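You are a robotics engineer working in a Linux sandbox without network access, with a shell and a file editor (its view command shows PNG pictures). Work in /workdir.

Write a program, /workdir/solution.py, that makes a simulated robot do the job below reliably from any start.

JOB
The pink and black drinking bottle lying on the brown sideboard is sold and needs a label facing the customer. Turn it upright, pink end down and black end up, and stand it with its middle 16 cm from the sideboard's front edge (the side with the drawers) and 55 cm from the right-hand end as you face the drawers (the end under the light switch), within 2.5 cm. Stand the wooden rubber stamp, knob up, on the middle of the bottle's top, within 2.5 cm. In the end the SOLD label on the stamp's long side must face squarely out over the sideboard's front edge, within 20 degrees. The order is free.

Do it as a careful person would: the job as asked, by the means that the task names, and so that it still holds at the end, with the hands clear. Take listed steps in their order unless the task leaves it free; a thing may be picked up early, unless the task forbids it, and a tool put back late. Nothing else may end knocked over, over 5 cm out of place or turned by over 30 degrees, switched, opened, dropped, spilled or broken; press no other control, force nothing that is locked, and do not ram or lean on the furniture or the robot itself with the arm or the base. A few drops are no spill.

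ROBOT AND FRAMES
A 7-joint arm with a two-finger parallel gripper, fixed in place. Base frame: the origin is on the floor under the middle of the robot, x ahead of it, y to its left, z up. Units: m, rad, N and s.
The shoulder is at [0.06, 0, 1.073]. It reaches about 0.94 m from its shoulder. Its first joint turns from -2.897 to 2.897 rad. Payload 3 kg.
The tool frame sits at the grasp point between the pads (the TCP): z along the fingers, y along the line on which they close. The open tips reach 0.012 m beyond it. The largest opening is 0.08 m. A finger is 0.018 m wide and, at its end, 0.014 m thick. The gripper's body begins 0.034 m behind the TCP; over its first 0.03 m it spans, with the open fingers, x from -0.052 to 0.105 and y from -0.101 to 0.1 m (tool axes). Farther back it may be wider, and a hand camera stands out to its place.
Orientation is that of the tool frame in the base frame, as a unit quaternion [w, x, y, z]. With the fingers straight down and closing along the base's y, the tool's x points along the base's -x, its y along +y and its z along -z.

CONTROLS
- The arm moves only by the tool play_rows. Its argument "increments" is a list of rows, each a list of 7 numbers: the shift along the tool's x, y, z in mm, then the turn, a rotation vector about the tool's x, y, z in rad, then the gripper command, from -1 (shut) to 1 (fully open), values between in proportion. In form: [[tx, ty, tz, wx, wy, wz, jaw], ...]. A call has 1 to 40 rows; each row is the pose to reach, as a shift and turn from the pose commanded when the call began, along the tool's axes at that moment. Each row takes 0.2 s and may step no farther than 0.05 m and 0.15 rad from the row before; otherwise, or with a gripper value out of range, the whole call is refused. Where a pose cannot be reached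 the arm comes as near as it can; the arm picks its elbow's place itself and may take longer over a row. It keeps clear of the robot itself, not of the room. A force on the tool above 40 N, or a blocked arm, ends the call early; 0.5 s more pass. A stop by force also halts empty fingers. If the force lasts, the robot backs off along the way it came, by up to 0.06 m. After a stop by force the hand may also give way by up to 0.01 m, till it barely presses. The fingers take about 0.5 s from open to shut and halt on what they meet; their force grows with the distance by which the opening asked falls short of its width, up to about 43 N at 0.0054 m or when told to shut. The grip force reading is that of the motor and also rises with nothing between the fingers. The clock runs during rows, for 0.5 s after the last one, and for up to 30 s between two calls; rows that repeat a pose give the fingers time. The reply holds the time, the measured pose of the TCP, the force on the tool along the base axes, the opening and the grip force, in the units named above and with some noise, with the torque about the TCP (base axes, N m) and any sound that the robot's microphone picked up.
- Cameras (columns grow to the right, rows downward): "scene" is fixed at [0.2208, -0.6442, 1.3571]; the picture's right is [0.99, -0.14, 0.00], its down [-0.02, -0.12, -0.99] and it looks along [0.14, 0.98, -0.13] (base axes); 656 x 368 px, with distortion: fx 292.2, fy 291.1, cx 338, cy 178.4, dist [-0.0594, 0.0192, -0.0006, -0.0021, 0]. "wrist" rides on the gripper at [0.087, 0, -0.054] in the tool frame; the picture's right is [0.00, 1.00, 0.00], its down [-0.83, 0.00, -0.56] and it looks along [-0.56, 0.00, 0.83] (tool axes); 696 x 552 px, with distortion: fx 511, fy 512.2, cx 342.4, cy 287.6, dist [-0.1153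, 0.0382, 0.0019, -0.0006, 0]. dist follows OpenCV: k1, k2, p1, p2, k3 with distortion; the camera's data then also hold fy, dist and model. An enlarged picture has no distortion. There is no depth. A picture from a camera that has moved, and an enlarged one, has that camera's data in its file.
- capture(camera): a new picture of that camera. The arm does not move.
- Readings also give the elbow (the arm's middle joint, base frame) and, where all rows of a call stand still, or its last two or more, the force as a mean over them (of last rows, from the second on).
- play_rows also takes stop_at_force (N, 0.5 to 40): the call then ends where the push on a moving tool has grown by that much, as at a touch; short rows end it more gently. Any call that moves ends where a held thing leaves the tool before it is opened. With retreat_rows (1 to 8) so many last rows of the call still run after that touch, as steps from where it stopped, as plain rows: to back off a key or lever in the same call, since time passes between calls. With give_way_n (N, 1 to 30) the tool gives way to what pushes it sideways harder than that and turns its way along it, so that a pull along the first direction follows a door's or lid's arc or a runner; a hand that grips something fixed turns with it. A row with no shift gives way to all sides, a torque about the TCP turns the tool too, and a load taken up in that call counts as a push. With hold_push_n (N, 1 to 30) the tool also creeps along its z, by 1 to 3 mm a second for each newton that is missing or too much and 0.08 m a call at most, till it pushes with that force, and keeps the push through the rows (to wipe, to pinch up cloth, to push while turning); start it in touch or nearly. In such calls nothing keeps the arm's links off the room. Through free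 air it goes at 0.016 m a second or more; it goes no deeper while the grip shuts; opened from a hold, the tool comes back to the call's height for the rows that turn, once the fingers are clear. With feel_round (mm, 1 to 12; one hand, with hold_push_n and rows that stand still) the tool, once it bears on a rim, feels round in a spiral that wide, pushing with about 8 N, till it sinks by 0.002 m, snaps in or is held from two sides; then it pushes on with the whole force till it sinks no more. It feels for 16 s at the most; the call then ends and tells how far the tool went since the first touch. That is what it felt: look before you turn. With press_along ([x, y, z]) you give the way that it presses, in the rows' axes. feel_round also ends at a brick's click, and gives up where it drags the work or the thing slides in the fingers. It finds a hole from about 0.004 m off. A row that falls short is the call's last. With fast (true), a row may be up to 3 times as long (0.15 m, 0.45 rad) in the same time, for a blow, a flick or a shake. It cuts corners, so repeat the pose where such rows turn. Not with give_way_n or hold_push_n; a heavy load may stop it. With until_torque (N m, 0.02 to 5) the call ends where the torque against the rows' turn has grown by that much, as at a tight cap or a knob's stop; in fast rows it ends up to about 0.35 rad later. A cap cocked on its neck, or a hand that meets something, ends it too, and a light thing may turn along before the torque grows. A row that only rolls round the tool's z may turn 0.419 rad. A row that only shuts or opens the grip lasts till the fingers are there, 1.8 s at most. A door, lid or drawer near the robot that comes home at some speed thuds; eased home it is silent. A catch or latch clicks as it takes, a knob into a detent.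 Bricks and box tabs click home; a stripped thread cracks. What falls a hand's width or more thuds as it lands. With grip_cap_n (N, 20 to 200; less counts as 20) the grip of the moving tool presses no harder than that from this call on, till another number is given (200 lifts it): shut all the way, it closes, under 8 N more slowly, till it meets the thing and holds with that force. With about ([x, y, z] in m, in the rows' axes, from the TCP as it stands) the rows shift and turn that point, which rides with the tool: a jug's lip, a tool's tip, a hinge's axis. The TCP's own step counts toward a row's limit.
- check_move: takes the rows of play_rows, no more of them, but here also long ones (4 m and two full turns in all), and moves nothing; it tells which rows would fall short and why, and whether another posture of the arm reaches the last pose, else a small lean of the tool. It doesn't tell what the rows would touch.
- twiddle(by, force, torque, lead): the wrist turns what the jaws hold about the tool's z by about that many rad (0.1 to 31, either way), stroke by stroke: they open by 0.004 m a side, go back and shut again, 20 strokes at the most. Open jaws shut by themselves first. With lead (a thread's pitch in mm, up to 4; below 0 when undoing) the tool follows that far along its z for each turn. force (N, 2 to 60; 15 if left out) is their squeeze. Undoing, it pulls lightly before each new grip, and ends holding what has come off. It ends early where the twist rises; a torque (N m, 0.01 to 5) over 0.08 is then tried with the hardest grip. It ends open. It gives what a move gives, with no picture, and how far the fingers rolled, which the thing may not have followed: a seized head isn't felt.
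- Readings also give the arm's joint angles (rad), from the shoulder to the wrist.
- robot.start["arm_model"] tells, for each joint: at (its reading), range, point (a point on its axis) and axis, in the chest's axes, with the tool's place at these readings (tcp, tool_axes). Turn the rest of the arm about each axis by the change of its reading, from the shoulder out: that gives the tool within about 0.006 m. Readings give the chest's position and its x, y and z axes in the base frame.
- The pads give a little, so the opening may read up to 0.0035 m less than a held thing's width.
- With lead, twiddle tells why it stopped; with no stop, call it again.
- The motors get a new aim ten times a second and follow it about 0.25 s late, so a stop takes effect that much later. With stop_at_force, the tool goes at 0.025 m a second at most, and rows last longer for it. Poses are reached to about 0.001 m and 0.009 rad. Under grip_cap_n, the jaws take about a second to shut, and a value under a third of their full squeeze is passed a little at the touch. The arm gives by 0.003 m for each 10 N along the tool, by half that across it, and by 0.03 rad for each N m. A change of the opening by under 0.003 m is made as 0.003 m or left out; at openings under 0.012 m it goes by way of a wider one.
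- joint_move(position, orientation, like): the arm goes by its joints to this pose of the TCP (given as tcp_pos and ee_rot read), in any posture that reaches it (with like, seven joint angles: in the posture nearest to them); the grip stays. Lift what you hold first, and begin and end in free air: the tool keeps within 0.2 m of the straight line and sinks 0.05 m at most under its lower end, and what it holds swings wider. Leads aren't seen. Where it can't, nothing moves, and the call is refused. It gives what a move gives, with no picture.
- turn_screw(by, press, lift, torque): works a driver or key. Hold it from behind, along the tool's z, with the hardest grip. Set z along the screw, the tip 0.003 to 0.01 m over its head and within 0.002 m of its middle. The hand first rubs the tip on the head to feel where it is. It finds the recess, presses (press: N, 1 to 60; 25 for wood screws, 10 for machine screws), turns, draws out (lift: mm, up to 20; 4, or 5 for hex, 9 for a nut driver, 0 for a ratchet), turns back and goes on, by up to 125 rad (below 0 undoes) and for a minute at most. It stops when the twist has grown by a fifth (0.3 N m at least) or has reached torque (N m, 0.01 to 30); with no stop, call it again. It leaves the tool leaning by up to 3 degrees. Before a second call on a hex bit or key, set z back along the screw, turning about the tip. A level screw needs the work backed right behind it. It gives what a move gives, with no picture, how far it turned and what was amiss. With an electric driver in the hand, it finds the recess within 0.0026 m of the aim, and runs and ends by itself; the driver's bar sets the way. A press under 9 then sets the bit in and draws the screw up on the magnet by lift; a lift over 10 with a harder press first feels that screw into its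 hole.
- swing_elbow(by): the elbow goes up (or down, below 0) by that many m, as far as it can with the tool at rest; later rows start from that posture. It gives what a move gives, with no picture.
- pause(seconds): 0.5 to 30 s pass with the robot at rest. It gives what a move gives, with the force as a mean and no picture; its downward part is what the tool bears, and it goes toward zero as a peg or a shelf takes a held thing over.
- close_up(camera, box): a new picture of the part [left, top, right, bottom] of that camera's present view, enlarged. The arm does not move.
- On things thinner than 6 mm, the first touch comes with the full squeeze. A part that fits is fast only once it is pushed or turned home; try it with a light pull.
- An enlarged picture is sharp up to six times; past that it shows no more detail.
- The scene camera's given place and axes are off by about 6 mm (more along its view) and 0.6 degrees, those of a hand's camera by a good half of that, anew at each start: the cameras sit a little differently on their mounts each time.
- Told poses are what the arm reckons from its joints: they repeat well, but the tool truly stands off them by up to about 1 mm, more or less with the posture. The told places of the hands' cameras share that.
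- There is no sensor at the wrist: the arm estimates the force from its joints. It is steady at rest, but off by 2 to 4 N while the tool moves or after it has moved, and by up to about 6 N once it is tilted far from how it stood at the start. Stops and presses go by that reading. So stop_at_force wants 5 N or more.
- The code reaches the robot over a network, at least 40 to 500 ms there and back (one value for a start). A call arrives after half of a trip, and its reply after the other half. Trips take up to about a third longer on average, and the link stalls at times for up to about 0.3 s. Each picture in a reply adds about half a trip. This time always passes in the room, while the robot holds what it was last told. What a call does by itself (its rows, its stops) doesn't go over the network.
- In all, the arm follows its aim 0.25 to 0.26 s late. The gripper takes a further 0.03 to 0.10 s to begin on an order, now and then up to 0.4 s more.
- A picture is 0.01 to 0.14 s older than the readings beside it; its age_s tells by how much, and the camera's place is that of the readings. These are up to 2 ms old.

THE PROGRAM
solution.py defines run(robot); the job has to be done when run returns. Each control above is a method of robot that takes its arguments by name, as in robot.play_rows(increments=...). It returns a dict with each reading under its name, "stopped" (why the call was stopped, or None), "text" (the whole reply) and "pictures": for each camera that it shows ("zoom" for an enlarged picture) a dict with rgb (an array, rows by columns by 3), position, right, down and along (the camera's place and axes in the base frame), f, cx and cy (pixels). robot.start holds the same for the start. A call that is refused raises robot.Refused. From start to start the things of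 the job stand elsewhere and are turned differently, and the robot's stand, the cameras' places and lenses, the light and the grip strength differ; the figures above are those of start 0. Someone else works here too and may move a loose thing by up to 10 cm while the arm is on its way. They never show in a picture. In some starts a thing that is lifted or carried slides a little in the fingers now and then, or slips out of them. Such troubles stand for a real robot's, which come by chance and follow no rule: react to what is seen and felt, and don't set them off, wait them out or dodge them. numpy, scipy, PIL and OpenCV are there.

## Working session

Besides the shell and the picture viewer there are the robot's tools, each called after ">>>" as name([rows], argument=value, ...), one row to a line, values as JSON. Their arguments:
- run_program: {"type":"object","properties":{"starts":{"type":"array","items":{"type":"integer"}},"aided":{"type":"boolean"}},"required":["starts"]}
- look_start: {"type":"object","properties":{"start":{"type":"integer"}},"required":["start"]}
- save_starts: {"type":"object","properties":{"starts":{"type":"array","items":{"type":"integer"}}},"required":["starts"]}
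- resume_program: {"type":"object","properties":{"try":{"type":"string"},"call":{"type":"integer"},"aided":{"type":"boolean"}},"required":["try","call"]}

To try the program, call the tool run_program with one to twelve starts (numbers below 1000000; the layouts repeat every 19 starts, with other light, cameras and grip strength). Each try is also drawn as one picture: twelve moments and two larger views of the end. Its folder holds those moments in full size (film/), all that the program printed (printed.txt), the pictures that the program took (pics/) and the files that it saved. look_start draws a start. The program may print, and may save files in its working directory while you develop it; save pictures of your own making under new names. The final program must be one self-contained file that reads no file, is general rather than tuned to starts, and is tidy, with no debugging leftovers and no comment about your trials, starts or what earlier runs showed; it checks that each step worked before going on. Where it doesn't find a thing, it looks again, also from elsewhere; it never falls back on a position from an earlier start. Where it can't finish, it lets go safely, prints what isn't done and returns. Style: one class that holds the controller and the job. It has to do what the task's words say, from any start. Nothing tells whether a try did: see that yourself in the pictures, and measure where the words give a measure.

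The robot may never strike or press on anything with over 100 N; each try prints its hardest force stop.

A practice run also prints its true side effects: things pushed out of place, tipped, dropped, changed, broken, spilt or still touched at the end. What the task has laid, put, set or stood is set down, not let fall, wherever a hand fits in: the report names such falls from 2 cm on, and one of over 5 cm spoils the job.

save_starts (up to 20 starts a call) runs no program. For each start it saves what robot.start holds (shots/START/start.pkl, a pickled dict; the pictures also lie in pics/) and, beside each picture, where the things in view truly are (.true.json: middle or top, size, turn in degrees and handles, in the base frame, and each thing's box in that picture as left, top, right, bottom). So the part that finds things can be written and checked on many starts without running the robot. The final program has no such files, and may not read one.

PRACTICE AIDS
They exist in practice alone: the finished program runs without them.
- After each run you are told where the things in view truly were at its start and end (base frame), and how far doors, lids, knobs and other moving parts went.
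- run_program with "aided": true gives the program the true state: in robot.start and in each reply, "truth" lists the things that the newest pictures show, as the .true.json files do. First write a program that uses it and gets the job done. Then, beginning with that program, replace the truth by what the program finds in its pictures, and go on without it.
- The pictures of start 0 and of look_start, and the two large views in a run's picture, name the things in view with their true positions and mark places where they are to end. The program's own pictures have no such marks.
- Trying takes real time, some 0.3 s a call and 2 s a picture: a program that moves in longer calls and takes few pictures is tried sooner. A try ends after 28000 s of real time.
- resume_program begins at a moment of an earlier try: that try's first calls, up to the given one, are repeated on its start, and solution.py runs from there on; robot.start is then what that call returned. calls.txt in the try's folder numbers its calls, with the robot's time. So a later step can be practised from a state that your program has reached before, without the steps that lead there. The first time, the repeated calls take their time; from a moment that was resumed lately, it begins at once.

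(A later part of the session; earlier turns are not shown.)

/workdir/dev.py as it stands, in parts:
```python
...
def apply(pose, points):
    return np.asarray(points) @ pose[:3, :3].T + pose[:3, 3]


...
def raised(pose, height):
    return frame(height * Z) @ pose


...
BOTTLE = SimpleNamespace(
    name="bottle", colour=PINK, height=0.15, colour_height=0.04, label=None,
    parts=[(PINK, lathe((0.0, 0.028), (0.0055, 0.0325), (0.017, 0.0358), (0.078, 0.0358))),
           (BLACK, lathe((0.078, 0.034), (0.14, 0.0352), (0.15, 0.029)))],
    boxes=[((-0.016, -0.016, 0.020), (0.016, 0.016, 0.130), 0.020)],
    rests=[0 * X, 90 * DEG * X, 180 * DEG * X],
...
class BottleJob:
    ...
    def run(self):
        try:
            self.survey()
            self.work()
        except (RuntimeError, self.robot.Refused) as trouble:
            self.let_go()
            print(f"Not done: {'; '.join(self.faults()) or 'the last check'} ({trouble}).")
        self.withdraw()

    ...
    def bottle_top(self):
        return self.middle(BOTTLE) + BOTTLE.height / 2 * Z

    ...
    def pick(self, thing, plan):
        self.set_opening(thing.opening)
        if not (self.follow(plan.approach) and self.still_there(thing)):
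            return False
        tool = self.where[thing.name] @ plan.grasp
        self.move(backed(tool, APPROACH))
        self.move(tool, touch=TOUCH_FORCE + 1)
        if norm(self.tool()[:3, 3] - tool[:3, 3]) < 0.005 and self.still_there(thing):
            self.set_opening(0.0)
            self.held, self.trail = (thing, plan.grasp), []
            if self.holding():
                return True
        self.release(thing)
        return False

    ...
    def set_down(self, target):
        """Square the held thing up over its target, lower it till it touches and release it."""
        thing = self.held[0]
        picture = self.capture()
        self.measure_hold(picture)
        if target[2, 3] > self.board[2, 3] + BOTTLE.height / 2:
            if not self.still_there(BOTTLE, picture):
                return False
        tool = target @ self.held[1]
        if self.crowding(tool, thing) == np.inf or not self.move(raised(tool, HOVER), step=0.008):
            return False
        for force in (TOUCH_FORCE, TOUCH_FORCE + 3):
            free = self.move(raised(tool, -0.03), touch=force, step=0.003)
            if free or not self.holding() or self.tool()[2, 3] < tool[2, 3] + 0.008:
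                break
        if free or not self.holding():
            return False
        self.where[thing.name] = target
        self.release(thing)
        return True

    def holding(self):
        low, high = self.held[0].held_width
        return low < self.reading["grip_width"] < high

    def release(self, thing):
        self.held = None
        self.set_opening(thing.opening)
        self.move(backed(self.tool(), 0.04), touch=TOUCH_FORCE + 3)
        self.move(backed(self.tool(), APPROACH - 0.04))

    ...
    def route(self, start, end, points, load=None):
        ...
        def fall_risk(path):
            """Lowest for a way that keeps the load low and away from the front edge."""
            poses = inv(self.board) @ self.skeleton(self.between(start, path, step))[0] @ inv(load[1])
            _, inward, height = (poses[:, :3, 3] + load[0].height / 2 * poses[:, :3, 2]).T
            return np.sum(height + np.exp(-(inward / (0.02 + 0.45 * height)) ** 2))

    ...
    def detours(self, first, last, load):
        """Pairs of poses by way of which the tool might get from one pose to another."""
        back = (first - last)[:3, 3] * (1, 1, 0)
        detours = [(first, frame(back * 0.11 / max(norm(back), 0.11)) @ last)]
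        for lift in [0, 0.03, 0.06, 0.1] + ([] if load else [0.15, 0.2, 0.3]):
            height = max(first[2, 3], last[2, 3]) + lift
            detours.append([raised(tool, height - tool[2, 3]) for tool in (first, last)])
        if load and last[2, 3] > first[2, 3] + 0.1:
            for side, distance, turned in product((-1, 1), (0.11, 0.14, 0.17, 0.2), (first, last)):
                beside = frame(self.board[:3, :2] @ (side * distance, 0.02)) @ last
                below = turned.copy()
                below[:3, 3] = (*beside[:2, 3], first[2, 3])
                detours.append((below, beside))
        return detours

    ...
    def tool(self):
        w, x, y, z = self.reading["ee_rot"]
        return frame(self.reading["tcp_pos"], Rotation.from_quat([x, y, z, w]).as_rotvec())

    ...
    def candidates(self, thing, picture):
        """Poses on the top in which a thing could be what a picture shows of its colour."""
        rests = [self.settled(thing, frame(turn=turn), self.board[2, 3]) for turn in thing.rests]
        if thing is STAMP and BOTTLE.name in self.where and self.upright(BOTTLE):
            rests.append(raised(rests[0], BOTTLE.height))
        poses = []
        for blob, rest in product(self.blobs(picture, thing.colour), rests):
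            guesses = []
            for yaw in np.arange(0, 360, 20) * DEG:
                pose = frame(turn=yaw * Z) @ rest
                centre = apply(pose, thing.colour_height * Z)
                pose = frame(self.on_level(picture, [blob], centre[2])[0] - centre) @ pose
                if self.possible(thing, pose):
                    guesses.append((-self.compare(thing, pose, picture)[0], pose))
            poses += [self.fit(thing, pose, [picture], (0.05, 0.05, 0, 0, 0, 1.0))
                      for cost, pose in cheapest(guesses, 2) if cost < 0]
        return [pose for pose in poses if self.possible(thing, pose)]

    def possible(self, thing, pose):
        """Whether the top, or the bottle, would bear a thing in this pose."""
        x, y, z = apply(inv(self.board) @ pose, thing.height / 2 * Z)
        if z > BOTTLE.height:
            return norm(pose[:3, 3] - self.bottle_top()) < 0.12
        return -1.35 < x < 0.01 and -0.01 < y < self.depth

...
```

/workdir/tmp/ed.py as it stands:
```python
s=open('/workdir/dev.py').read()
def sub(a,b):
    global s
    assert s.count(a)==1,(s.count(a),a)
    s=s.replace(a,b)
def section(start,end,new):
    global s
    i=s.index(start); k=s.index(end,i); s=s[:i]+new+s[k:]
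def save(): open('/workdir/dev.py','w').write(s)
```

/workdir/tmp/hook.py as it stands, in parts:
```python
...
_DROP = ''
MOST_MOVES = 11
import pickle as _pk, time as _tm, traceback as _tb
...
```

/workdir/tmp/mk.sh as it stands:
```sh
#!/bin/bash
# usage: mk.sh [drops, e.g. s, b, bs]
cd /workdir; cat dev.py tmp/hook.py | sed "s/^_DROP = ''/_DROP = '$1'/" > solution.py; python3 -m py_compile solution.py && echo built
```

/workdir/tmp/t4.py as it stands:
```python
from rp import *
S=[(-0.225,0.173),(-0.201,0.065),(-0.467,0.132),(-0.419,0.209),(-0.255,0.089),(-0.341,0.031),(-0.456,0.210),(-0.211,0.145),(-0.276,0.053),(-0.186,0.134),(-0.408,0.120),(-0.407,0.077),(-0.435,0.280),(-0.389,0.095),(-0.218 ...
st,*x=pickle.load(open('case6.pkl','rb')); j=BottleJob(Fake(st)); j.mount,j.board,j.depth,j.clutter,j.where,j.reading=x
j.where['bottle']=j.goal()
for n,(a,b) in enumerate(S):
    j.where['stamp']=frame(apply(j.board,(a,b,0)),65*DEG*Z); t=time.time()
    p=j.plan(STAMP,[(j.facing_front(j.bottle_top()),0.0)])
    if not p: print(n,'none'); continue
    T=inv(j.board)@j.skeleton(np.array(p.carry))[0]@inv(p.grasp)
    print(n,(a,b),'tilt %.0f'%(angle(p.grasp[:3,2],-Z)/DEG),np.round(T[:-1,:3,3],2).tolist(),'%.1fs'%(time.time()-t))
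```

```bash
cd /workdir/tmp && cat > e9.py <<'E'
from ed import *
sub("np.sum(height + np.exp(","np.sum(height + 5 * np.exp(")
sub("(*beside[:2, 3], first[2, 3])","(*beside[:2, 3], first[2, 3] + 0.02)")
save()
E
python3 e9.py; timeout 300 python3 t4.py;  export OMP_NUM_THREADS=1 OPENBLAS_NUM_THREADS=1; (timeout 420 python3 t3.py s 100 20 > s0.txt 2>&1 &) ; timeout 420 python3 t3.py s 120 20 > s1.txt 2>&1; sleep 10; cat s0.txt s1.txt | sed 's/ q5 [^]]*//g; s/x x x x x/X/g; s/up(-0.55,0.16)/G/g; s/ s\[0>0 G z0.23\] ok/ ok/; s/b\[0>0 /b[/g; s/,0\.1[0-9])/)/g'
```

```text
0 (-0.225, 0.173) tilt 0 [[-0.41, 0.18, 0.05], [-0.41, 0.18, 0.18]] 3.6s
1 (-0.201, 0.065) tilt 10 [[-0.41, 0.18, 0.05], [-0.41, 0.18, 0.18]] 2.5s
2 (-0.467, 0.132) tilt 20 [[-0.44, 0.18, 0.05], [-0.44, 0.18, 0.18]] 1.8s
3 (-0.419, 0.209) tilt 0 [[-0.42, 0.21, 0.03], [-0.45, 0.2, 0.18]] 2.1s
4 (-0.255, 0.089) tilt 0 [[-0.35, 0.18, 0.05], [-0.35, 0.18, 0.18]] 3.2s
5 (-0.341, 0.031) tilt 0 [[-0.44, 0.18, 0.05], [-0.44, 0.18, 0.18]] 2.7s
6 (-0.456, 0.21) tilt 10 [[-0.46, 0.21, 0.18], [-0.55, 0.16, 0.18]] 1.8s
7 (-0.211, 0.145) tilt 0 [[-0.21, 0.14, 0.03], [-0.44, 0.16, 0.18]] 2.8s
8 (-0.276, 0.053) tilt 0 [[-0.44, 0.18, 0.05], [-0.44, 0.18, 0.18]] 3.0s
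9 (-0.186, 0.134) tilt 20 [[-0.19, 0.13, 0.03], [-0.44, 0.15, 0.18]] 2.8s
10 (-0.408, 0.12) tilt 0 [[-0.41, 0.18, 0.05], [-0.41, 0.18, 0.18]] 2.6s
11 (-0.407, 0.077) tilt 0 [[-0.41, 0.18, 0.05], [-0.41, 0.18, 0.18]] 2.4s
12 (-0.435, 0.28) tilt 20 [[-0.43, 0.28, 0.18], [-0.55, 0.16, 0.18]] 1.7s
13 (-0.389, 0.095) tilt 0 [[-0.38, 0.18, 0.05], [-0.38, 0.18, 0.18]] 2.3s
14 (-0.218, 0.166) tilt 0 [[-0.22, 0.17, 0.03], [-0.44, 0.16, 0.18]] 2.7s
15 (-0.43, 0.05) tilt 0 [[-0.41, 0.18, 0.05], [-0.41, 0.18, 0.18]] 2.4s
16 (-0.348, 0.106) tilt 0 [[-0.35, 0.11, 0.03], [-0.44, 0.13, 0.18]] 3.4s
17 (-0.3, 0.092) tilt 0 [[-0.38, 0.18, 0.05], [-0.38, 0.18, 0.18]] 3.6s
18 (-0.45, 0.022) tilt 0 [[-0.44, 0.18, 0.05], [-0.44, 0.18, 0.18]] 2.6s
100 rest 3 at -0.43 0.21 yaw 80 x x x s[14>14 LIE(-0.38) z0.08] s[36>70 G z0.30] ok 4s
101 rest 4 at -0.45 0.23 yaw 175 x x x x s[16>16 LIE(-0.37) z0.08] x s[26>80 up(-0.37) z0.15] ok 11s
102 rest 1 at -0.41 0.06 yaw -14 s[20>70 G z0.24] ok 1s
103 rest 1 at -0.44 0.05 yaw -144 s[20>70 G z0.24] ok 1s
104 rest 2 at -0.41 0.12 yaw -108 x x x s[10>10 LIE(-0.36) z0.05] x s[20>70 up(-0.37) z0.15] ok 17s
105 rest 1 at -0.49 0.23 yaw -151 X b[up(-0.77) z0.15] s[20>70 up(-0.39) z0.15] b[G z0.15] ok 15s
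106 rest 4 at -0.46 0.14 yaw 60 s[26>80 G z0.24] ok 1s
107 rest 2 at -0.50 0.32 yaw 127 x x x s[30>30 LIE(-0.79) z0.15] x s[10>80 up(-0.77) z0.15] ok 6s
108 rest 3 at -0.32 0.05 yaw 93 s[26>80 G z0.27] ok 1s
109 rest 2 at -0.50 0.05 yaw -102 x x s[45>45 up(-0.37) z0.09] ok 12s
110 rest 1 at -0.45 0.27 yaw 91 x x x x s[0>0 LIE(-0.32) z0.08] s[20>70 G z0.24] ok 11s
111 rest 1 at -0.49 0.10 yaw -164 x x x x s[15>15 LIE(-0.34) z0.05] s[10>80 G z0.24] ok 7s
112 rest 1 at -0.47 0.07 yaw 35 s[32>58 G z0.24] ok 1s
113 rest 0 at -0.68 0.12 yaw 45 ok 2s
114 rest 2 at -0.58 0.24 yaw 6 X b[up(-0.79) z0.18] s[20>70 up(-0.41) z0.15] b[G z0.15] ok 16s
115 rest 2 at -0.57 0.24 yaw 172 X b[up(-0.79) z0.15] s[10>80 up(-0.41) z0.15] b[G z0.15] ok 16s
116 rest 2 at -0.46 0.08 yaw 170 x x x s[0>0 LIE(-0.36) z0.15] x s[20>70 up(-0.37) z0.15] ok 10s
117 rest 3 at -0.62 0.30 yaw -78 X b[up(-0.77) z0.15] s[26>80 up(-0.39) z0.15] b[G z0.15] ok 15s
118 rest 1 at -0.63 0.11 yaw 91 x x x s[15>15 LIE(-0.78) z0.15] s[20>70 G z0.24] ok 3s
119 rest 2 at -0.43 0.14 yaw -36 x x s[20>70 up(-0.37) z0.12] ok 10s
120 rest 3 at -0.50 0.10 yaw -114 x x x x s[26>26 LIE(-0.36) z0.05] s[26>80 G z0.30] ok 13s
121 rest 2 at -0.48 0.06 yaw 62 x x x x s[30>30 LIE(-0.37,0.07) z0.05] x s[10>80 up(-0.37) z0.15] ok 12s
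122 rest 3 at -0.50 0.25 yaw -72 X b[up(-0.79) z0.15] s[26>80 up(-0.41) z0.19] b[G z0.15] ok 15s
123 rest 3 at -0.41 0.17 yaw -58 x x x s[22>22 LIE(-0.37) z0.06] s[26>80 G z0.27] ok 2s
124 rest 2 at -0.60 0.05 yaw -122 x x x s[0>0 LIE(-0.75) z0.05] x s[20>70 up(-0.75) z0.15] ok 12s
125 rest 1 at -0.55 0.04 yaw 56 x x x s[15>15 LIE(-0.77) z0.05] s[20>70 G z0.24] ok 5s
126 rest 0 at -0.56 0.37 yaw 45 x x x b[up(-0.79) z0.15] s[58>58 up(-0.41) z0.11] b[G z0.15] ok 20s
127 rest 0 at -0.46 0.12 yaw 45 s[10>10 G z0.23] ok 2s
128 rest 0 at -0.43 0.27 yaw 45 s[20>20 G z0.26] ok 2s
129 rest 4 at -0.42 0.33 yaw 148 X b[up(-0.77) z0.15] x x x x FAIL there is no safe way to take hold of them 7s
130 rest 2 at -0.49 0.17 yaw 119 x x x x s[15>15 LIE(-0.33,0.08) z0.05] x s[20>70 up(-0.33) z0.19] ok 14s
131 rest 0 at -0.53 0.23 yaw 45 s[30>30 G z0.23] ok 2s
132 rest 1 at -0.65 0.15 yaw 65 x x x s[15>15 LIE(-0.76) z0.15] s[32>58 G z0.24] ok 3s
133 rest 4 at -0.60 0.05 yaw -130 x x x s[16>16 LIE(-0.77) z0.05] x s[26>80 up(-0.75) z0.19] ok 7s
134 rest 4 at -0.46 0.12 yaw -133 X b[up(-0.79) z0.15] s[26>80 up(-0.41) z0.15] b[G z0.15] ok 13s
135 rest 2 at -0.52 0.04 yaw 56 x x x s[15>15 LIE(-0.77) z0.05] x s[20>70 up(-0.75) z0.15] ok 8s
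136 rest 1 at -0.37 0.30 yaw 160 X b[up(-0.77) z0.15] x x x x FAIL there is no safe way to take hold of them 7s
137 rest 2 at -0.48 0.10 yaw 126 x x x x s[0>0 LIE(-0.37) z0.04] x s[20>70 up(-0.37) z0.15] ok 10s
138 rest 2 at -0.62 0.06 yaw -122 x x x s[0>0 LIE(-0.77) z0.14] x s[20>70 up(-0.75) z0.15] ok 12s
139 rest 1 at -0.52 0.08 yaw -17 s[32>58 G z0.24] ok 1s
```

```bash
cd /workdir/tmp && sed -i 's/^MOST_MOVES = 11/MOST_MOVES = 13/' hook.py && ./mk.sh
```

```text
built
```

>>> run_program(starts=[20,31,32,33,34,35,36,37,38,39,40,41], aided=true)

```text
start 20: the program ran to its end; ended at 187 s after 106 calls; force stops 0; side effects: none; picture: runs/018_start20/film.png
truly, at the start (base frame, m): child flask middle [0.244, 0.711, 0.836], turned 135.0 degrees; sideboard top top [0.351, 0.676, 0.8], turned -45.0 degrees; rubber stamp middle [0.568, 0.245, 0.839], turned -115.0 degrees; tall stick tin middle [0.686, 0.191, 0.895], turned 135.0 degrees; ink pad middle [0.608, 0.452, 0.808], turned -45.0 degrees
truly, at the end (base frame, m): child flask middle [0.387, 0.56, 0.875], turned 127.0 degrees; sideboard top top [0.351, 0.676, 0.8], turned -45.0 degrees; rubber stamp middle [0.385, 0.559, 0.989], turned -45.0 degrees
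truly, parts that move: radio tuning knob turns from 0 (shut) to 270 (open) degrees: 0 at the start, 0 to 0 on the way, 0 at the end; radio volume knob turns from 0 (shut) to 270 (open) degrees: 0 at the start, 0 to 0 on the way, 0 at the end; top sideboard drawer slides from 0 (shut) to 328 (open) mm: 0 at the start, 0 to 0 on the way, 0 at the end; right sideboard door turns from 0 (shut) to 108 (open) degrees: 0 at the start, 0 to 0 on the way, 0 at the end

start 31: the program ran to its end; ended at 168 s after 110 calls; force stops 0; side effects: none; picture: runs/018_start31/film.png
truly, at the start (base frame, m): child flask middle [0.315, 0.64, 0.836], turned 135.0 degrees; sideboard top top [0.421, 0.605, 0.8], turned -45.0 degrees; rubber stamp middle [0.625, 0.491, 0.839], turned -115.0 degrees; radio tuning knob middle [0.431, 0.744, 0.856], turned to 0.0 degrees (shut 0.0, open 270.0); radio volume knob middle [0.398, 0.777, 0.856], turned to 0.0 degrees (shut 0.0, open 270.0)
truly, at the end (base frame, m): child flask middle [0.459, 0.484, 0.875], turned 112.0 degrees; sideboard top top [0.421, 0.605, 0.8], turned -45.0 degrees; rubber stamp middle [0.46, 0.486, 0.989], turned -44.0 degrees
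truly, parts that move: radio tuning knob turns from 0 (shut) to 270 (open) degrees: 0 at the start, 0 to 0 on the way, 0 at the end; radio volume knob turns from 0 (shut) to 270 (open) degrees: 0 at the start, 0 to 0 on the way, 0 at the end; top sideboard drawer slides from 0 (shut) to 328 (open) mm: 0 at the start, 0 to 0 on the way, 0 at the end

start 32: the program ran to its end; ended at 166 s after 106 calls; force stops 0; side effects: none; picture: runs/018_start32/film.png
truly, at the start (base frame, m): child flask middle [0.279, 0.746, 0.836], turned 135.0 degrees; sideboard top top [0.386, 0.711, 0.8], turned -45.0 degrees; rubber stamp middle [0.492, 0.434, 0.839], turned -115.0 degrees
truly, at the end (base frame, m): child flask middle [0.421, 0.595, 0.875], turned 126.0 degrees; sideboard top top [0.386, 0.711, 0.8], turned -45.0 degrees; rubber stamp middle [0.419, 0.598, 0.989], turned -46.0 degrees
truly, parts that move: light switch rocker turns from -7 (shut) to 7 (open) degrees: 7 at the start, 7 to 7 on the way, 7 at the end; second light switch rocker turns from -7 (shut) to 7 (open) degrees: 7 at the start, 7 to 7 on the way, 7 at the end; third light switch rocker turns from -7 (shut) to 7 (open) degrees: 7 at the start, 7 to 7 on the way, 7 at the end; radio tuning knob turns from 0 (shut) to 270 (open) degrees: 0 at the start, 0 to 0 on the way, 0 at the end; radio volume knob turns from 0 (shut) to 270 (open) degrees: 0 at the start, 0 to 0 on the way, 0 at the end; top sideboard drawer slides from 0 (shut) to 328 (open) mm: 0 at the start, 0 to 0 on the way, 0 at the end; rechargeable desk fan speed dial turns from 0 (shut) to 120 (open) degrees: 0 at the start, 0 to 0 on the way, 0 at the end; rechargeable desk fan vanes turns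 from 0 (shut) to 180 (open) degrees: 0 at the start, 0 to 0 on the way, 0 at the end

start 33: the program ran to its end; ended at 165 s after 100 calls; force stops 0; side effects: none; picture: runs/018_start33/film.png
truly, at the start (base frame, m): child flask middle [0.315, 0.781, 0.836], turned 135.0 degrees; sideboard top top [0.421, 0.747, 0.8], turned -45.0 degrees; rubber stamp middle [0.698, 0.4, 0.839], turned -115.0 degrees; tall stick tin middle [0.757, 0.262, 0.895], turned 135.0 degrees; ink pad middle [0.679, 0.523, 0.808], turned -45.0 degrees
truly, at the end (base frame, m): child flask middle [0.46, 0.629, 0.875], turned 111.0 degrees; sideboard top top [0.421, 0.747, 0.8], turned -45.0 degrees; rubber stamp middle [0.46, 0.628, 0.989], turned -45.0 degrees
truly, parts that move: radio tuning knob turns from 0 (shut) to 270 (open) degrees: 0 at the start, 0 to 0 on the way, 0 at the end; radio volume knob turns from 0 (shut) to 270 (open) degrees: 0 at the start, 0 to 0 on the way, 0 at the end; top sideboard drawer slides from 0 (shut) to 328 (open) mm: 0 at the start, 0 to 0 on the way, 0 at the end; right sideboard door turns from 0 (shut) to 108 (open) degrees: 0 at the start, 0 to 0 on the way, 0 at the end

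start 34: the program ran to its end; ended at 183 s after 106 calls; force stops 0; side effects: none; picture: runs/018_start34/film.png
truly, at the start (base frame, m): child flask middle [0.385, 0.711, 0.836], turned 135.0 degrees; sideboard top top [0.492, 0.676, 0.8], turned -45.0 degrees; rubber stamp middle [0.537, 0.397, 0.839], turned -115.0 degrees
truly, at the end (base frame, m): child flask middle [0.527, 0.558, 0.875], turned 111.0 degrees; sideboard top top [0.492, 0.676, 0.8], turned -45.0 degrees; rubber stamp middle [0.529, 0.559, 0.989], turned -45.0 degrees
truly, parts that move: light switch rocker turns from -7 (shut) to 7 (open) degrees: 7 at the start, 7 to 7 on the way, 7 at the end; top sideboard drawer slides from 0 (shut) to 328 (open) mm: 0 at the start, 0 to 0 on the way, 0 at the end; rechargeable desk fan vanes turns from 0 (shut) to 180 (open) degrees: 0 at the start, 0 to 0 on the way, 0 at the end; radio tuning knob turns from 0 (shut) to 270 (open) degrees: 0 at the start, 0 to 0 on the way, 0 at the end; radio volume knob turns from 0 (shut) to 270 (open) degrees: 0 at the start, 0 to 0 on the way, 0 at the end

start 35: the program ran to its end; ended at 173 s after 102 calls; force stops 0; side effects: none; picture: runs/018_start35/film.png
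truly, at the start (base frame, m): child flask middle [0.315, 0.711, 0.836], turned 135.0 degrees; sideboard top top [0.421, 0.676, 0.8], turned -45.0 degrees; rubber stamp middle [0.564, 0.378, 0.839], turned -115.0 degrees
truly, at the end (base frame, m): child flask middle [0.455, 0.559, 0.875], turned 111.0 degrees; sideboard top top [0.421, 0.676, 0.8], turned -45.0 degrees; rubber stamp middle [0.456, 0.559, 0.989], turned -44.0 degrees
truly, parts that move: light switch rocker turns from -7 (shut) to 7 (open) degrees: 7 at the start, 7 to 7 on the way, 7 at the end; second light switch rocker turns from -7 (shut) to 7 (open) degrees: 7 at the start, 7 to 7 on the way, 7 at the end; third light switch rocker turns from -7 (shut) to 7 (open) degrees: 7 at the start, 7 to 7 on the way, 7 at the end; radio tuning knob turns from 0 (shut) to 270 (open) degrees: 0 at the start, 0 to 0 on the way, 0 at the end; radio volume knob turns from 0 (shut) to 270 (open) degrees: 0 at the start, 0 to 0 on the way, 0 at the end; top sideboard drawer slides from 0 (shut) to 328 (open) mm: 0 at the start, 0 to 0 on the way, 0 at the end; rechargeable desk fan speed dial turns from 0 (shut) to 120 (open) degrees: 0 at the start, 0 to 0 on the way, 0 at the end; rechargeable desk fan vanes turns from 0 (shut) to 180 (open) degrees: 0 at the start, 0 to 0 on the way, 0 at the end

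start 36: the program ran to its end; ended at 157 s after 104 calls; force stops 0; side effects: none; picture: runs/018_start36/film.png
truly, at the start (base frame, m): child flask middle [0.315, 0.711, 0.836], turned 135.0 degrees; sideboard top top [0.421, 0.676, 0.8], turned -45.0 degrees; rubber stamp middle [0.588, 0.334, 0.839], turned -115.0 degrees
truly, at the end (base frame, m): child flask middle [0.456, 0.558, 0.875], turned 111.0 degrees; sideboard top top [0.421, 0.676, 0.8], turned -45.0 degrees; rubber stamp middle [0.456, 0.558, 0.989], turned -47.0 degrees
truly, parts that move: light switch rocker turns from -7 (shut) to 7 (open) degrees: 7 at the start, 7 to 7 on the way, 7 at the end; second light switch rocker turns from -7 (shut) to 7 (open) degrees: 7 at the start, 7 to 7 on the way, 7 at the end; third light switch rocker turns from -7 (shut) to 7 (open) degrees: 7 at the start, 7 to 7 on the way, 7 at the end; radio tuning knob turns from 0 (shut) to 270 (open) degrees: 0 at the start, 0 to 0 on the way, 0 at the end; top sideboard drawer slides from 0 (shut) to 328 (open) mm: 0 at the start, 0 to 0 on the way, 0 at the end; rechargeable desk fan vanes turns from 0 (shut) to 180 (open) degrees: 0 at the start, 0 to 0 on the way, 0 at the end; radio volume knob turns from 0 (shut) to 270 (open) degrees: 0 at the start, 0 to 0 on the way, 0 at the end; right sideboard door turns from 0 (shut) to 108 (open) degrees: 0 at the start, 0 to 0 on the way, 0 at the end

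start 37: the program ran to its end; ended at 166 s after 102 calls; force stops 0; side effects: none; picture: runs/018_start37/film.png
truly, at the start (base frame, m): child flask middle [0.279, 0.675, 0.836], turned 135.0 degrees; sideboard top top [0.386, 0.641, 0.8], turned -45.0 degrees; rubber stamp middle [0.397, 0.356, 0.839], turned -115.0 degrees
truly, at the end (base frame, m): child flask middle [0.419, 0.524, 0.875], turned 127.0 degrees; sideboard top top [0.386, 0.641, 0.8], turned -45.0 degrees; rubber stamp middle [0.42, 0.524, 0.989], turned -46.0 degrees
truly, parts that move: light switch rocker turns from -7 (shut) to 7 (open) degrees: 7 at the start, 7 to 7 on the way, 7 at the end; second light switch rocker turns from -7 (shut) to 7 (open) degrees: 7 at the start, 7 to 7 on the way, 7 at the end; third light switch rocker turns from -7 (shut) to 7 (open) degrees: 7 at the start, 7 to 7 on the way, 7 at the end; top sideboard drawer slides from 0 (shut) to 328 (open) mm: 0 at the start, 0 to 0 on the way, 0 at the end; rechargeable desk fan vanes turns from 0 (shut) to 180 (open) degrees: 0 at the start, 0 to 0 on the way, 0 at the end; radio tuning knob turns from 0 (shut) to 270 (open) degrees: 0 at the start, 0 to 0 on the way, 0 at the end; radio volume knob turns from 0 (shut) to 270 (open) degrees: 0 at the start, 0 to 0 on the way, 0 at the end

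start 38: the program ran to its end; ended at 153 s after 97 calls; force stops 0; side effects: none; picture: runs/018_start38/film.png
truly, at the start (base frame, m): child flask middle [0.35, 0.675, 0.836], turned 135.0 degrees; sideboard top top [0.457, 0.641, 0.8], turned -45.0 degrees; rubber stamp middle [0.734, 0.303, 0.839], turned -115.0 degrees; ink pad middle [0.714, 0.417, 0.808], turned -45.0 degrees
truly, at the end (base frame, m): child flask middle [0.493, 0.524, 0.875], turned 112.0 degrees; sideboard top top [0.457, 0.641, 0.8], turned -45.0 degrees; rubber stamp middle [0.49, 0.526, 0.989], turned -45.0 degrees
truly, parts that move: radio tuning knob turns from 0 (shut) to 270 (open) degrees: 0 at the start, 0 to 0 on the way, 0 at the end; radio volume knob turns from 0 (shut) to 270 (open) degrees: 0 at the start, 0 to 0 on the way, 0 at the end; top sideboard drawer slides from 0 (shut) to 328 (open) mm: 0 at the start, 0 to 0 on the way, 0 at the end; right sideboard door turns from 0 (shut) to 108 (open) degrees: 0 at the start, 0 to 0 on the way, 0 at the end

start 39: the program ran to its end; ended at 160 s after 104 calls; force stops 0; side effects: none; picture: runs/018_start39/film.png
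truly, at the start (base frame, m): child flask middle [0.244, 0.711, 0.836], turned 135.0 degrees; sideboard top top [0.351, 0.676, 0.8], turned -45.0 degrees; rubber stamp middle [0.568, 0.245, 0.839], turned -115.0 degrees
truly, at the end (base frame, m): child flask middle [0.385, 0.557, 0.875], turned 126.0 degrees; sideboard top top [0.351, 0.676, 0.8], turned -45.0 degrees; rubber stamp middle [0.384, 0.559, 0.989], turned -44.0 degrees
truly, parts that move: light switch rocker turns from -7 (shut) to 7 (open) degrees: 7 at the start, 7 to 7 on the way, 7 at the end; second light switch rocker turns from -7 (shut) to 7 (open) degrees: 7 at the start, 7 to 7 on the way, 7 at the end; third light switch rocker turns from -7 (shut) to 7 (open) degrees: 7 at the start, 7 to 7 on the way, 7 at the end; radio tuning knob turns from 0 (shut) to 270 (open) degrees: 0 at the start, 0 to 0 on the way, 0 at the end; radio volume knob turns from 0 (shut) to 270 (open) degrees: 0 at the start, 0 to 0 on the way, 0 at the end; top sideboard drawer slides from 0 (shut) to 328 (open) mm: 0 at the start, 0 to 0 on the way, 0 at the end; rechargeable desk fan speed dial turns from 0 (shut) to 120 (open) degrees: 0 at the start, 0 to 0 on the way, 0 at the end; rechargeable desk fan vanes turns from 0 (shut) to 180 (open) degrees: 0 at the start, 0 to 0 on the way, 0 at the end

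start 40: the program ran to its end; ended at 165 s after 107 calls; force stops 0; side effects: none; picture: runs/018_start40/film.png
truly, at the start (base frame, m): child flask middle [0.385, 0.711, 0.836], turned 135.0 degrees; sideboard top top [0.492, 0.676, 0.8], turned -45.0 degrees; rubber stamp middle [0.569, 0.481, 0.839], turned -115.0 degrees
truly, at the end (base frame, m): child flask middle [0.526, 0.56, 0.875], turned 80.0 degrees; sideboard top top [0.492, 0.676, 0.8], turned -45.0 degrees; rubber stamp middle [0.53, 0.558, 0.989], turned -45.0 degrees
truly, parts that move: radio tuning knob turns from 0 (shut) to 270 (open) degrees: 0 at the start, 0 to 0 on the way, 0 at the end; radio volume knob turns from 0 (shut) to 270 (open) degrees: 0 at the start, 0 to 0 on the way, 0 at the end; top sideboard drawer slides from 0 (shut) to 328 (open) mm: 0 at the start, 0 to 0 on the way, 0 at the end; rechargeable desk fan vanes turns from 0 (shut) to 180 (open) degrees: 0 at the start, 0 to 0 on the way, 0 at the end

start 41: the program ran to its end; ended at 153 s after 101 calls; force stops 0; side effects: none; picture: runs/018_start41/film.png
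truly, at the start (base frame, m): child flask middle [0.279, 0.675, 0.836], turned 135.0 degrees; sideboard top top [0.386, 0.641, 0.8], turned -45.0 degrees; rubber stamp middle [0.551, 0.466, 0.839], turned -115.0 degrees
truly, at the end (base frame, m): child flask middle [0.422, 0.524, 0.875], turned 111.0 degrees; sideboard top top [0.386, 0.641, 0.8], turned -45.0 degrees; rubber stamp middle [0.42, 0.528, 0.989], turned -46.0 degrees
truly, parts that move: light switch rocker turns from -7 (shut) to 7 (open) degrees: 7 at the start, 7 to 7 on the way, 7 at the end; second light switch rocker turns from -7 (shut) to 7 (open) degrees: 7 at the start, 7 to 7 on the way, 7 at the end; third light switch rocker turns from -7 (shut) to 7 (open) degrees: 7 at the start, 7 to 7 on the way, 7 at the end; radio tuning knob turns from 0 (shut) to 270 (open) degrees: 0 at the start, 0 to 0 on the way, 0 at the end; radio volume knob turns from 0 (shut) to 270 (open) degrees: 0 at the start, 0 to 0 on the way, 0 at the end; top sideboard drawer slides from 0 (shut) to 328 (open) mm: 0 at the start, 0 to 0 on the way, 0 at the end; second socket switch turns from -7 (shut) to 7 (open) degrees: 7 at the start, 7 to 7 on the way, 7 at the end; rechargeable desk fan vanes turns from 0 (shut) to 180 (open) degrees: 0 at the start, 0 to 0 on the way, 0 at the end
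```

```bash
cd /workdir; python3 tmp/sum.py 018 | cut -c1-400; rm -f runs/00[2-9]_*/rec.pkl runs/01[01]_*/rec.pkl; cp dev.py tmp/dev_v3.py; grep -h "survey None" runs/018_*/log.txt | cut -c1-80; grep -h -A14 "> carry stamp" runs/018_start20/log.txt | cut -c1-150 | head -12; sed -n '76,100p' runs/018_start20/calls.txt | tr '\n' ';'
```

```text
20 L1 REFUSED joint_move it found no way there B [45/-136>45/135] h(2,1,w71,0.95) . . S [10/4>10/75] h(1,1,w26,0.79) . . t186.4 lo 0.82 
31 L12 B [45/-136>45/120] h(3,1,w71,0.95) . . S [0/-24>0/45] h(3,4,w25,0.89) . . t167.6 lo 0.77 
32 L13 REFUSED joint_move it found no way there B [45/-136>45/135] h(2,1,w71,0.95) . . S [0/139>0/-150] h(2,1,w27,0.99) . . t166.2 lo 0.81 
33 L14 B [45/-137>45/120] h(2,1,w71,0.96) . . S [0/-40>0/30] h(6,6,w24,0.82) . . t164.4 lo 0.8 
34 L15 B [45/-136>45/120] h(2,1,w71,0.95) . . S [0/110>0/-180] h(4,0,w28,0.99) . . t182.7 lo 0.77 
35 L16 B [45/-136>45/120] h(3,1,w71,0.94) . . S [0/96>0/165] h(5,2,w28,0.98) . . t173.0 lo 0.77 
36 L17 B [45/-136>45/120] h(2,1,w71,0.95) . . S [0/35>0/105] h(2,1,w28,0.98) . . t157.1 lo 0.68 
37 L18 B [45/-136>45/135] h(2,1,w71,0.95) . . S [0/124>0/-165] h(2,2,w27,0.98) . . t166.3 lo 0.83 
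38 L0 B [45/-136>45/120] h(2,1,w71,0.94) . . S [0/-40>0/30] h(1,2,w25,0.86) . . t152.5 lo 0.81 
39 L1 REFUSED joint_move it found no way there B [45/-136>45/135] h(1,1,w71,0.95) . . S [10/-25>10/45] h(1,1,w26,0.91) . . t160.4 lo 0.79 
40 L2 B [45/-137>45/90] h(4,1,w71,0.97) . . S [20/94>20/165] h(2,5,w24,0.98) . . t164.6 lo 0.7 
41 L3 B [45/-136>45/120] h(2,2,w71,0.95) . . S [0/140>0/-150] h(3,1,w27,0.99) . . t152.9 lo 0.78 
< survey None board [0.661 0.057 0.801] -45.0 depth 0.438 clutter 13629  pic 12 
< survey None board [ 0.735 -0.016  0.798] -44.9 depth 0.438 clutter 14672  pic 
< survey None board [0.694 0.09  0.801] -45.1 depth 0.438 clutter 13566  pic 11 
< survey None board [0.734 0.122 0.799] -45.1 depth 0.442 clutter 13293  pic 11 
< survey None board [0.802 0.055 0.801] -45.0 depth 0.438 clutter 16026  pic 11 
< survey None board [0.731 0.056 0.802] -45.1 depth 0.438 clutter 14850  pic 11 
< survey None board [0.732 0.056 0.802] -44.9 depth 0.438 clutter 14473  pic 11 
< survey None board [0.696 0.021 0.801] -45.0 depth 0.438 clutter 14802  pic 11 
< survey None board [0.765 0.022 0.799] -45.2 depth 0.438 clutter 14274  pic 11 
< survey None board [0.662 0.052 0.8  ] -45.2 depth 0.438 clutter 14221  pic 11 
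< survey None board [0.8   0.055 0.801] -45.2 depth 0.438 clutter 14039  pic 11 
< survey None board [0.699 0.019 0.801] -45.0 depth 0.442 clutter 14819  pic 11 
 > carry stamp call 77 pic 21 t 136.6
   < measure_hold None shift [1.2 0.  0.4] turn [-0.6 -1.  -0.5] w 0.0262 m0.79 pic 22 cpu 0.1
   < still_there True bottle [0.387 0.559 0.876] tilt 0 yaw -156 err [-0.  0.  1.] truth tilt 0 yaw 127.0 m0.86 pic 22 cpu 0.1
   stop stopped in row 14: the force on the tool changed by as much as was asked; the commanded pose now lies on the row's line, as far along as the t
   < move False   pic 22 cpu 0.0
   < release None   pic 22 cpu 0.0
  < set_down True w 0.0495 q [ 0.94  0.18  0.08  1.91  0.07  0.87 -0.34]  pic 22 cpu 0.3
 < carry True w 0.0495 q [ 0.94  0.18  0.08  1.91  0.07  0.87 -0.34]  pic 22 cpu 0.9
< transfer True   pic 22 cpu 4.2
> inspect bottle call 87 pic 22 t 155.7
 < recognise 0.36 bottle [0.387 0.561 0.876] tilt 0 yaw -156 err [-0.  1.  1.] truth tilt 0 yaw 127.0 m0.80 pic 23 cpu 0.2
 < sharpen False bottle [0.387 0.561 0.876] tilt 0 yaw -156 err [-0.  1.  1.] truth tilt 0 yaw 127.0 m0.86 pic 23 cpu 0.0
76 134.5 s capture;77 136.6 s play_rows;78 138.2 s play_rows;79 140.7 s joint_move;80 143.2 s joint_move;81 144.5 s joint_move;82 144.8 s capture;83 147.1 s play_rows;84 150.7 s play_rows;85 152.0 s play_rows;86 154.4 s play_rows;87 155.7 s play_rows;88 157.8 s joint_move;89 158.1 s capture;90 160.2 s joint_move;91 162.0 s joint_move;92 163.9 s joint_move;93 165.6 s joint_move;94 167.4 s joint_move;95 169.1 s joint_move;96 170.4 s joint_move;97 170.7 s capture;98 173.7 s joint_move;99 174.2 s capture;100 177.6 s joint_move;
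```

View /workdir/runs/018_start20/film.png

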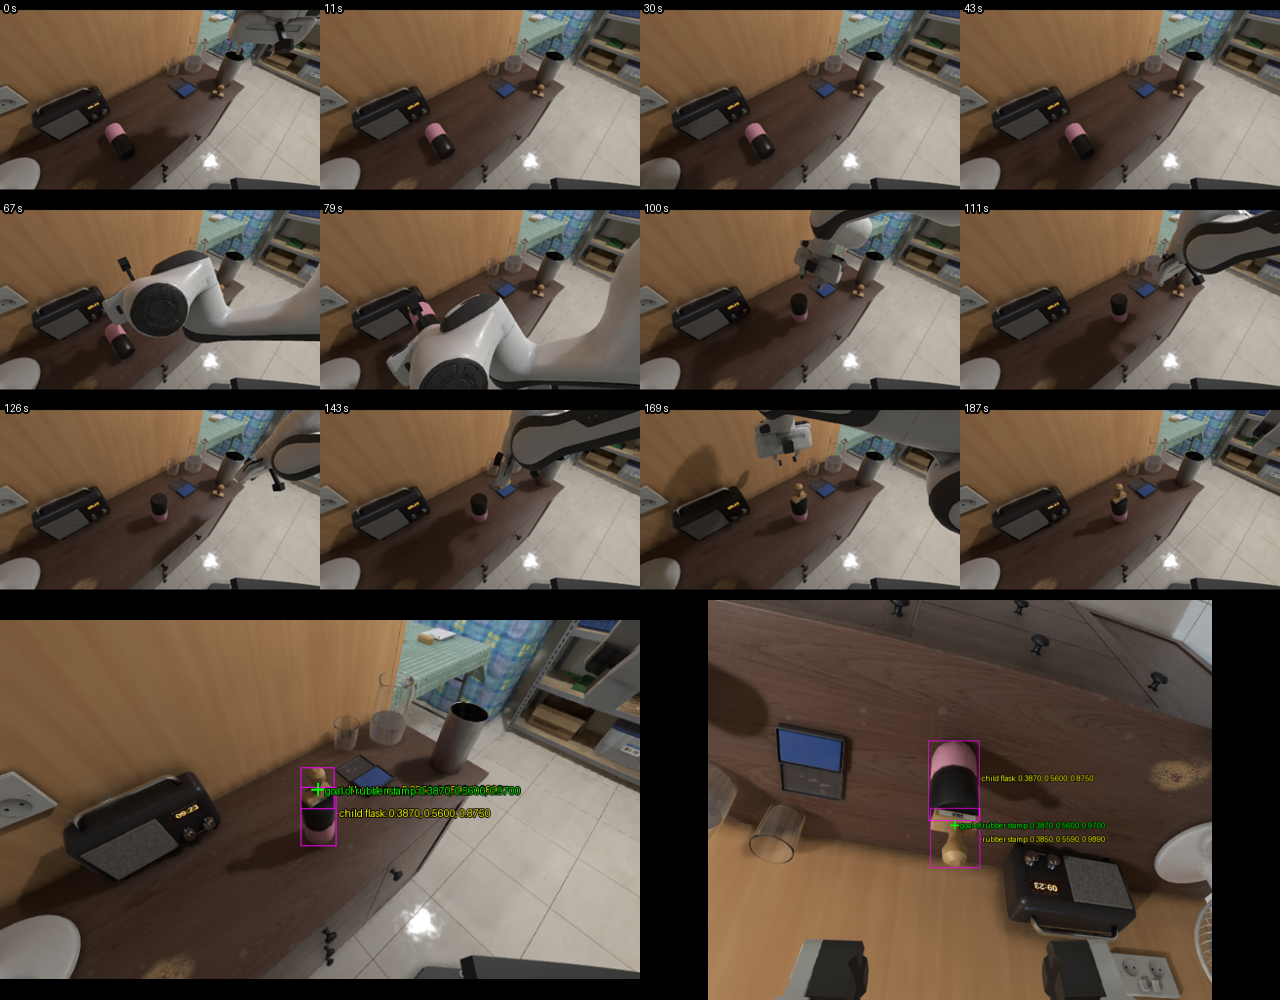

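```bash
cd /workdir/tmp && cat > e10.py <<'E'
from ed import *
sub("        except (RuntimeError, self.robot.Refused) as trouble:","        except Exception as trouble:")
sub('''            if self.holding():
                return True
        self.release(thing)''','''            if thing.held_width[0] < self.reading["grip_width"] < thing.held_width[1]:
                return True
        self.release(thing)''')
sub('''        low, high = self.held[0].held_width
        return low < self.reading["grip_width"] < high
''','''        return self.held is not None and self.reading["grip_width"] > 0.006
''')
sub('''            if free or not self.holding() or self.tool()[2, 3] < tool[2, 3] + 0.008:
                break
        if free or not self.holding():
            return False
''','''            too_high = self.tool()[2, 3] - tool[2, 3]
            if free or not self.holding() or too_high < 0.008:
                break
        if free or not self.holding() or too_high > 0.022:
            return False
''')
sub('''            rests.append(raised(rests[0], BOTTLE.height))
''','''            rests += [raised(rest, BOTTLE.height) for rest in rests]
''')
sub("            return norm(pose[:3, 3] - self.bottle_top()) < 0.12","            return norm((apply(pose, thing.height / 2 * Z) - self.bottle_top())[:2]) < 0.12")
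save()
E
python3 e10.py; cd ..; awk 'length>100{print FILENAME": "FNR": "length": "$0}' dev.py; python3 -m pyflakes dev.py 2>&1 | head; wc -l dev.py
```

```text
dev.py: 226: 104:         return self.transfer(STAMP, [(self.facing_front(self.bottle_top()), 0.0)]) or self.clear_stamp()
dev.py: 242: 102:             choices += [[(self.laid_down(thing, spot, bearing(SHOULDER - spot) + yaw), 1.5 * abs(yaw))
dev.py: 374: 102:             if strains.max() == np.inf or self.arm_room(np.array([pick, place]), others).min() < 0.01:
dev.py: 397: 103:                 failures = sum(norm(turn_of(inv(failed) @ tool)) < 0.4 for failed in self.failed_picks)
dev.py: 436: 102:                 gap = min(gap, from_edge, self.gaps(tool @ inv(load[1]), load[0].boxes, points).min())
dev.py: 445: 102:             poses = inv(self.board) @ self.skeleton(self.between(start, path, step))[0] @ inv(load[1])
dev.py: 519: 106:         for turns, point, axis in zip((postures - self.arm["at"]).T, self.arm["point"], self.arm["axis"]):
dev.py: 522: 103:             link[:, :3, :3] = link[:, :3, :3] @ Rotation.from_rotvec(np.outer(turns, axis)).as_matrix()
dev.py: 595: 102:         """Go straight to a nearby pose, only up to a touch if that is given. True if it got there."""
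dev.py: 602: 107:         self.reading = self.robot.play_rows(increments=rows, **({"stop_at_force": touch} if touch else {}))
dev.py: 604: 103:         return not self.reading["stopped"] and norm(miss[:3, 3]) < 0.007 and norm(turn_of(miss)) < 0.04
dev.py: 615: 101:                                                      orientation=[w, x, y, z], like=posture.tolist())
dev.py: 625: 105:         """Take the empty hand to a pose, by a clear way once the top is mapped. True if it got there."""
dev.py: 684: 103:         """The wall has the colour of the stamp's wood, so in front of it that colour tells nothing."""
dev.py: 701: 103:         return camera[:3, 3] + rays * ((level - camera[2, 3]) / np.minimum(rays[:, 2], -1e-3))[:, None]
dev.py: 717: 101:         mask = cv2.morphologyEx(np.uint8(picture.votes[colour] > 0), cv2.MORPH_OPEN, np.ones((3, 3)))
dev.py: 867: 105:         offset, length = self.step_profile(pictures, guess @ frame(turn=90 * DEG * Z), (0, 0.35), search)
dev.py: 898: 106:                 details.append(seen * detail / np.sqrt(cv2.GaussianBlur(detail ** 2, (0, 0), 2) + 1.6e-5))
dev.py: 903: 106:                 cells = np.c_[pixels, np.ones(len(pixels))] @ inv(self.homography(picture, plane, cell)).T
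dev.py: 904: 110:                 score[index] = ndimage.map_coordinates(agreement, (cells[:, 1::-1] / cells[:, 2:]).T, order=0)
dev.py: 910: 107:             points = self.on_level(picture, pixels[sure], floor[2, 3] + levels[score.argmax(axis=0)[sure]])
dev.py: 912: 102:             voxels = np.clip(np.rint(apply(inv(floor), points) / voxel), 0, np.array(votes.shape) - 1)
dev.py: 927: 102:             own |= norm(np.maximum(np.maximum(low - local, local - high), 0), axis=1) < radius + 0.018
dev.py: 949: 104:         stations = sorted((self.board @ frame((-x, 0, 0)) for x in (0.15, 0.35, 0.55, 0.75, 0.95, 1.1)),
dev.py: 975: 106:                 shows = abs(sight @ pose[:3, 1]) if thing is STAMP else norm(np.cross(sight, pose[:3, 2]))
dev.py: 978: 109:         for _, tool in cheapest(((cost + strain, tool) for (cost, tool), strain in zip(views, strains)), 12):
dev.py: 1032: 102:                     if self.in_view(thing, pose, picture) and self.match(thing, pose, picture) > 0.35]
dev.py: 1048: 101:         """False if a new picture shows that a thing has been moved; a slight shift is taken over."""
dev.py: 1063: 106:         pose = self.fit(thing, tool @ inv(grasp), [picture], (0.008, 0.001, 0.008, 0.03, 0.12, 0.1), tool)
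dev.py: 1100: 104:         for colour, points in sorted(thing.parts, key=lambda part: -abs(part[1][:, 2].mean() - eye[2])):
dev.py: 1102: 102:             if thing.label is not None and points is thing.parts[0][1] and eye[1] > thing.label[0, 1]:
dev.py: 1112: 106:             cv2.fillConvexPoly(canvas, cv2.convexHull(pixels[first:first + len(points)]), colour, shift=4)
dev.py: 1124: 104:         """From 0 to 1: how well the thing's colours show where they should, the main one only there."""
python3.13: No module named pyflakes
1136 dev.py
```

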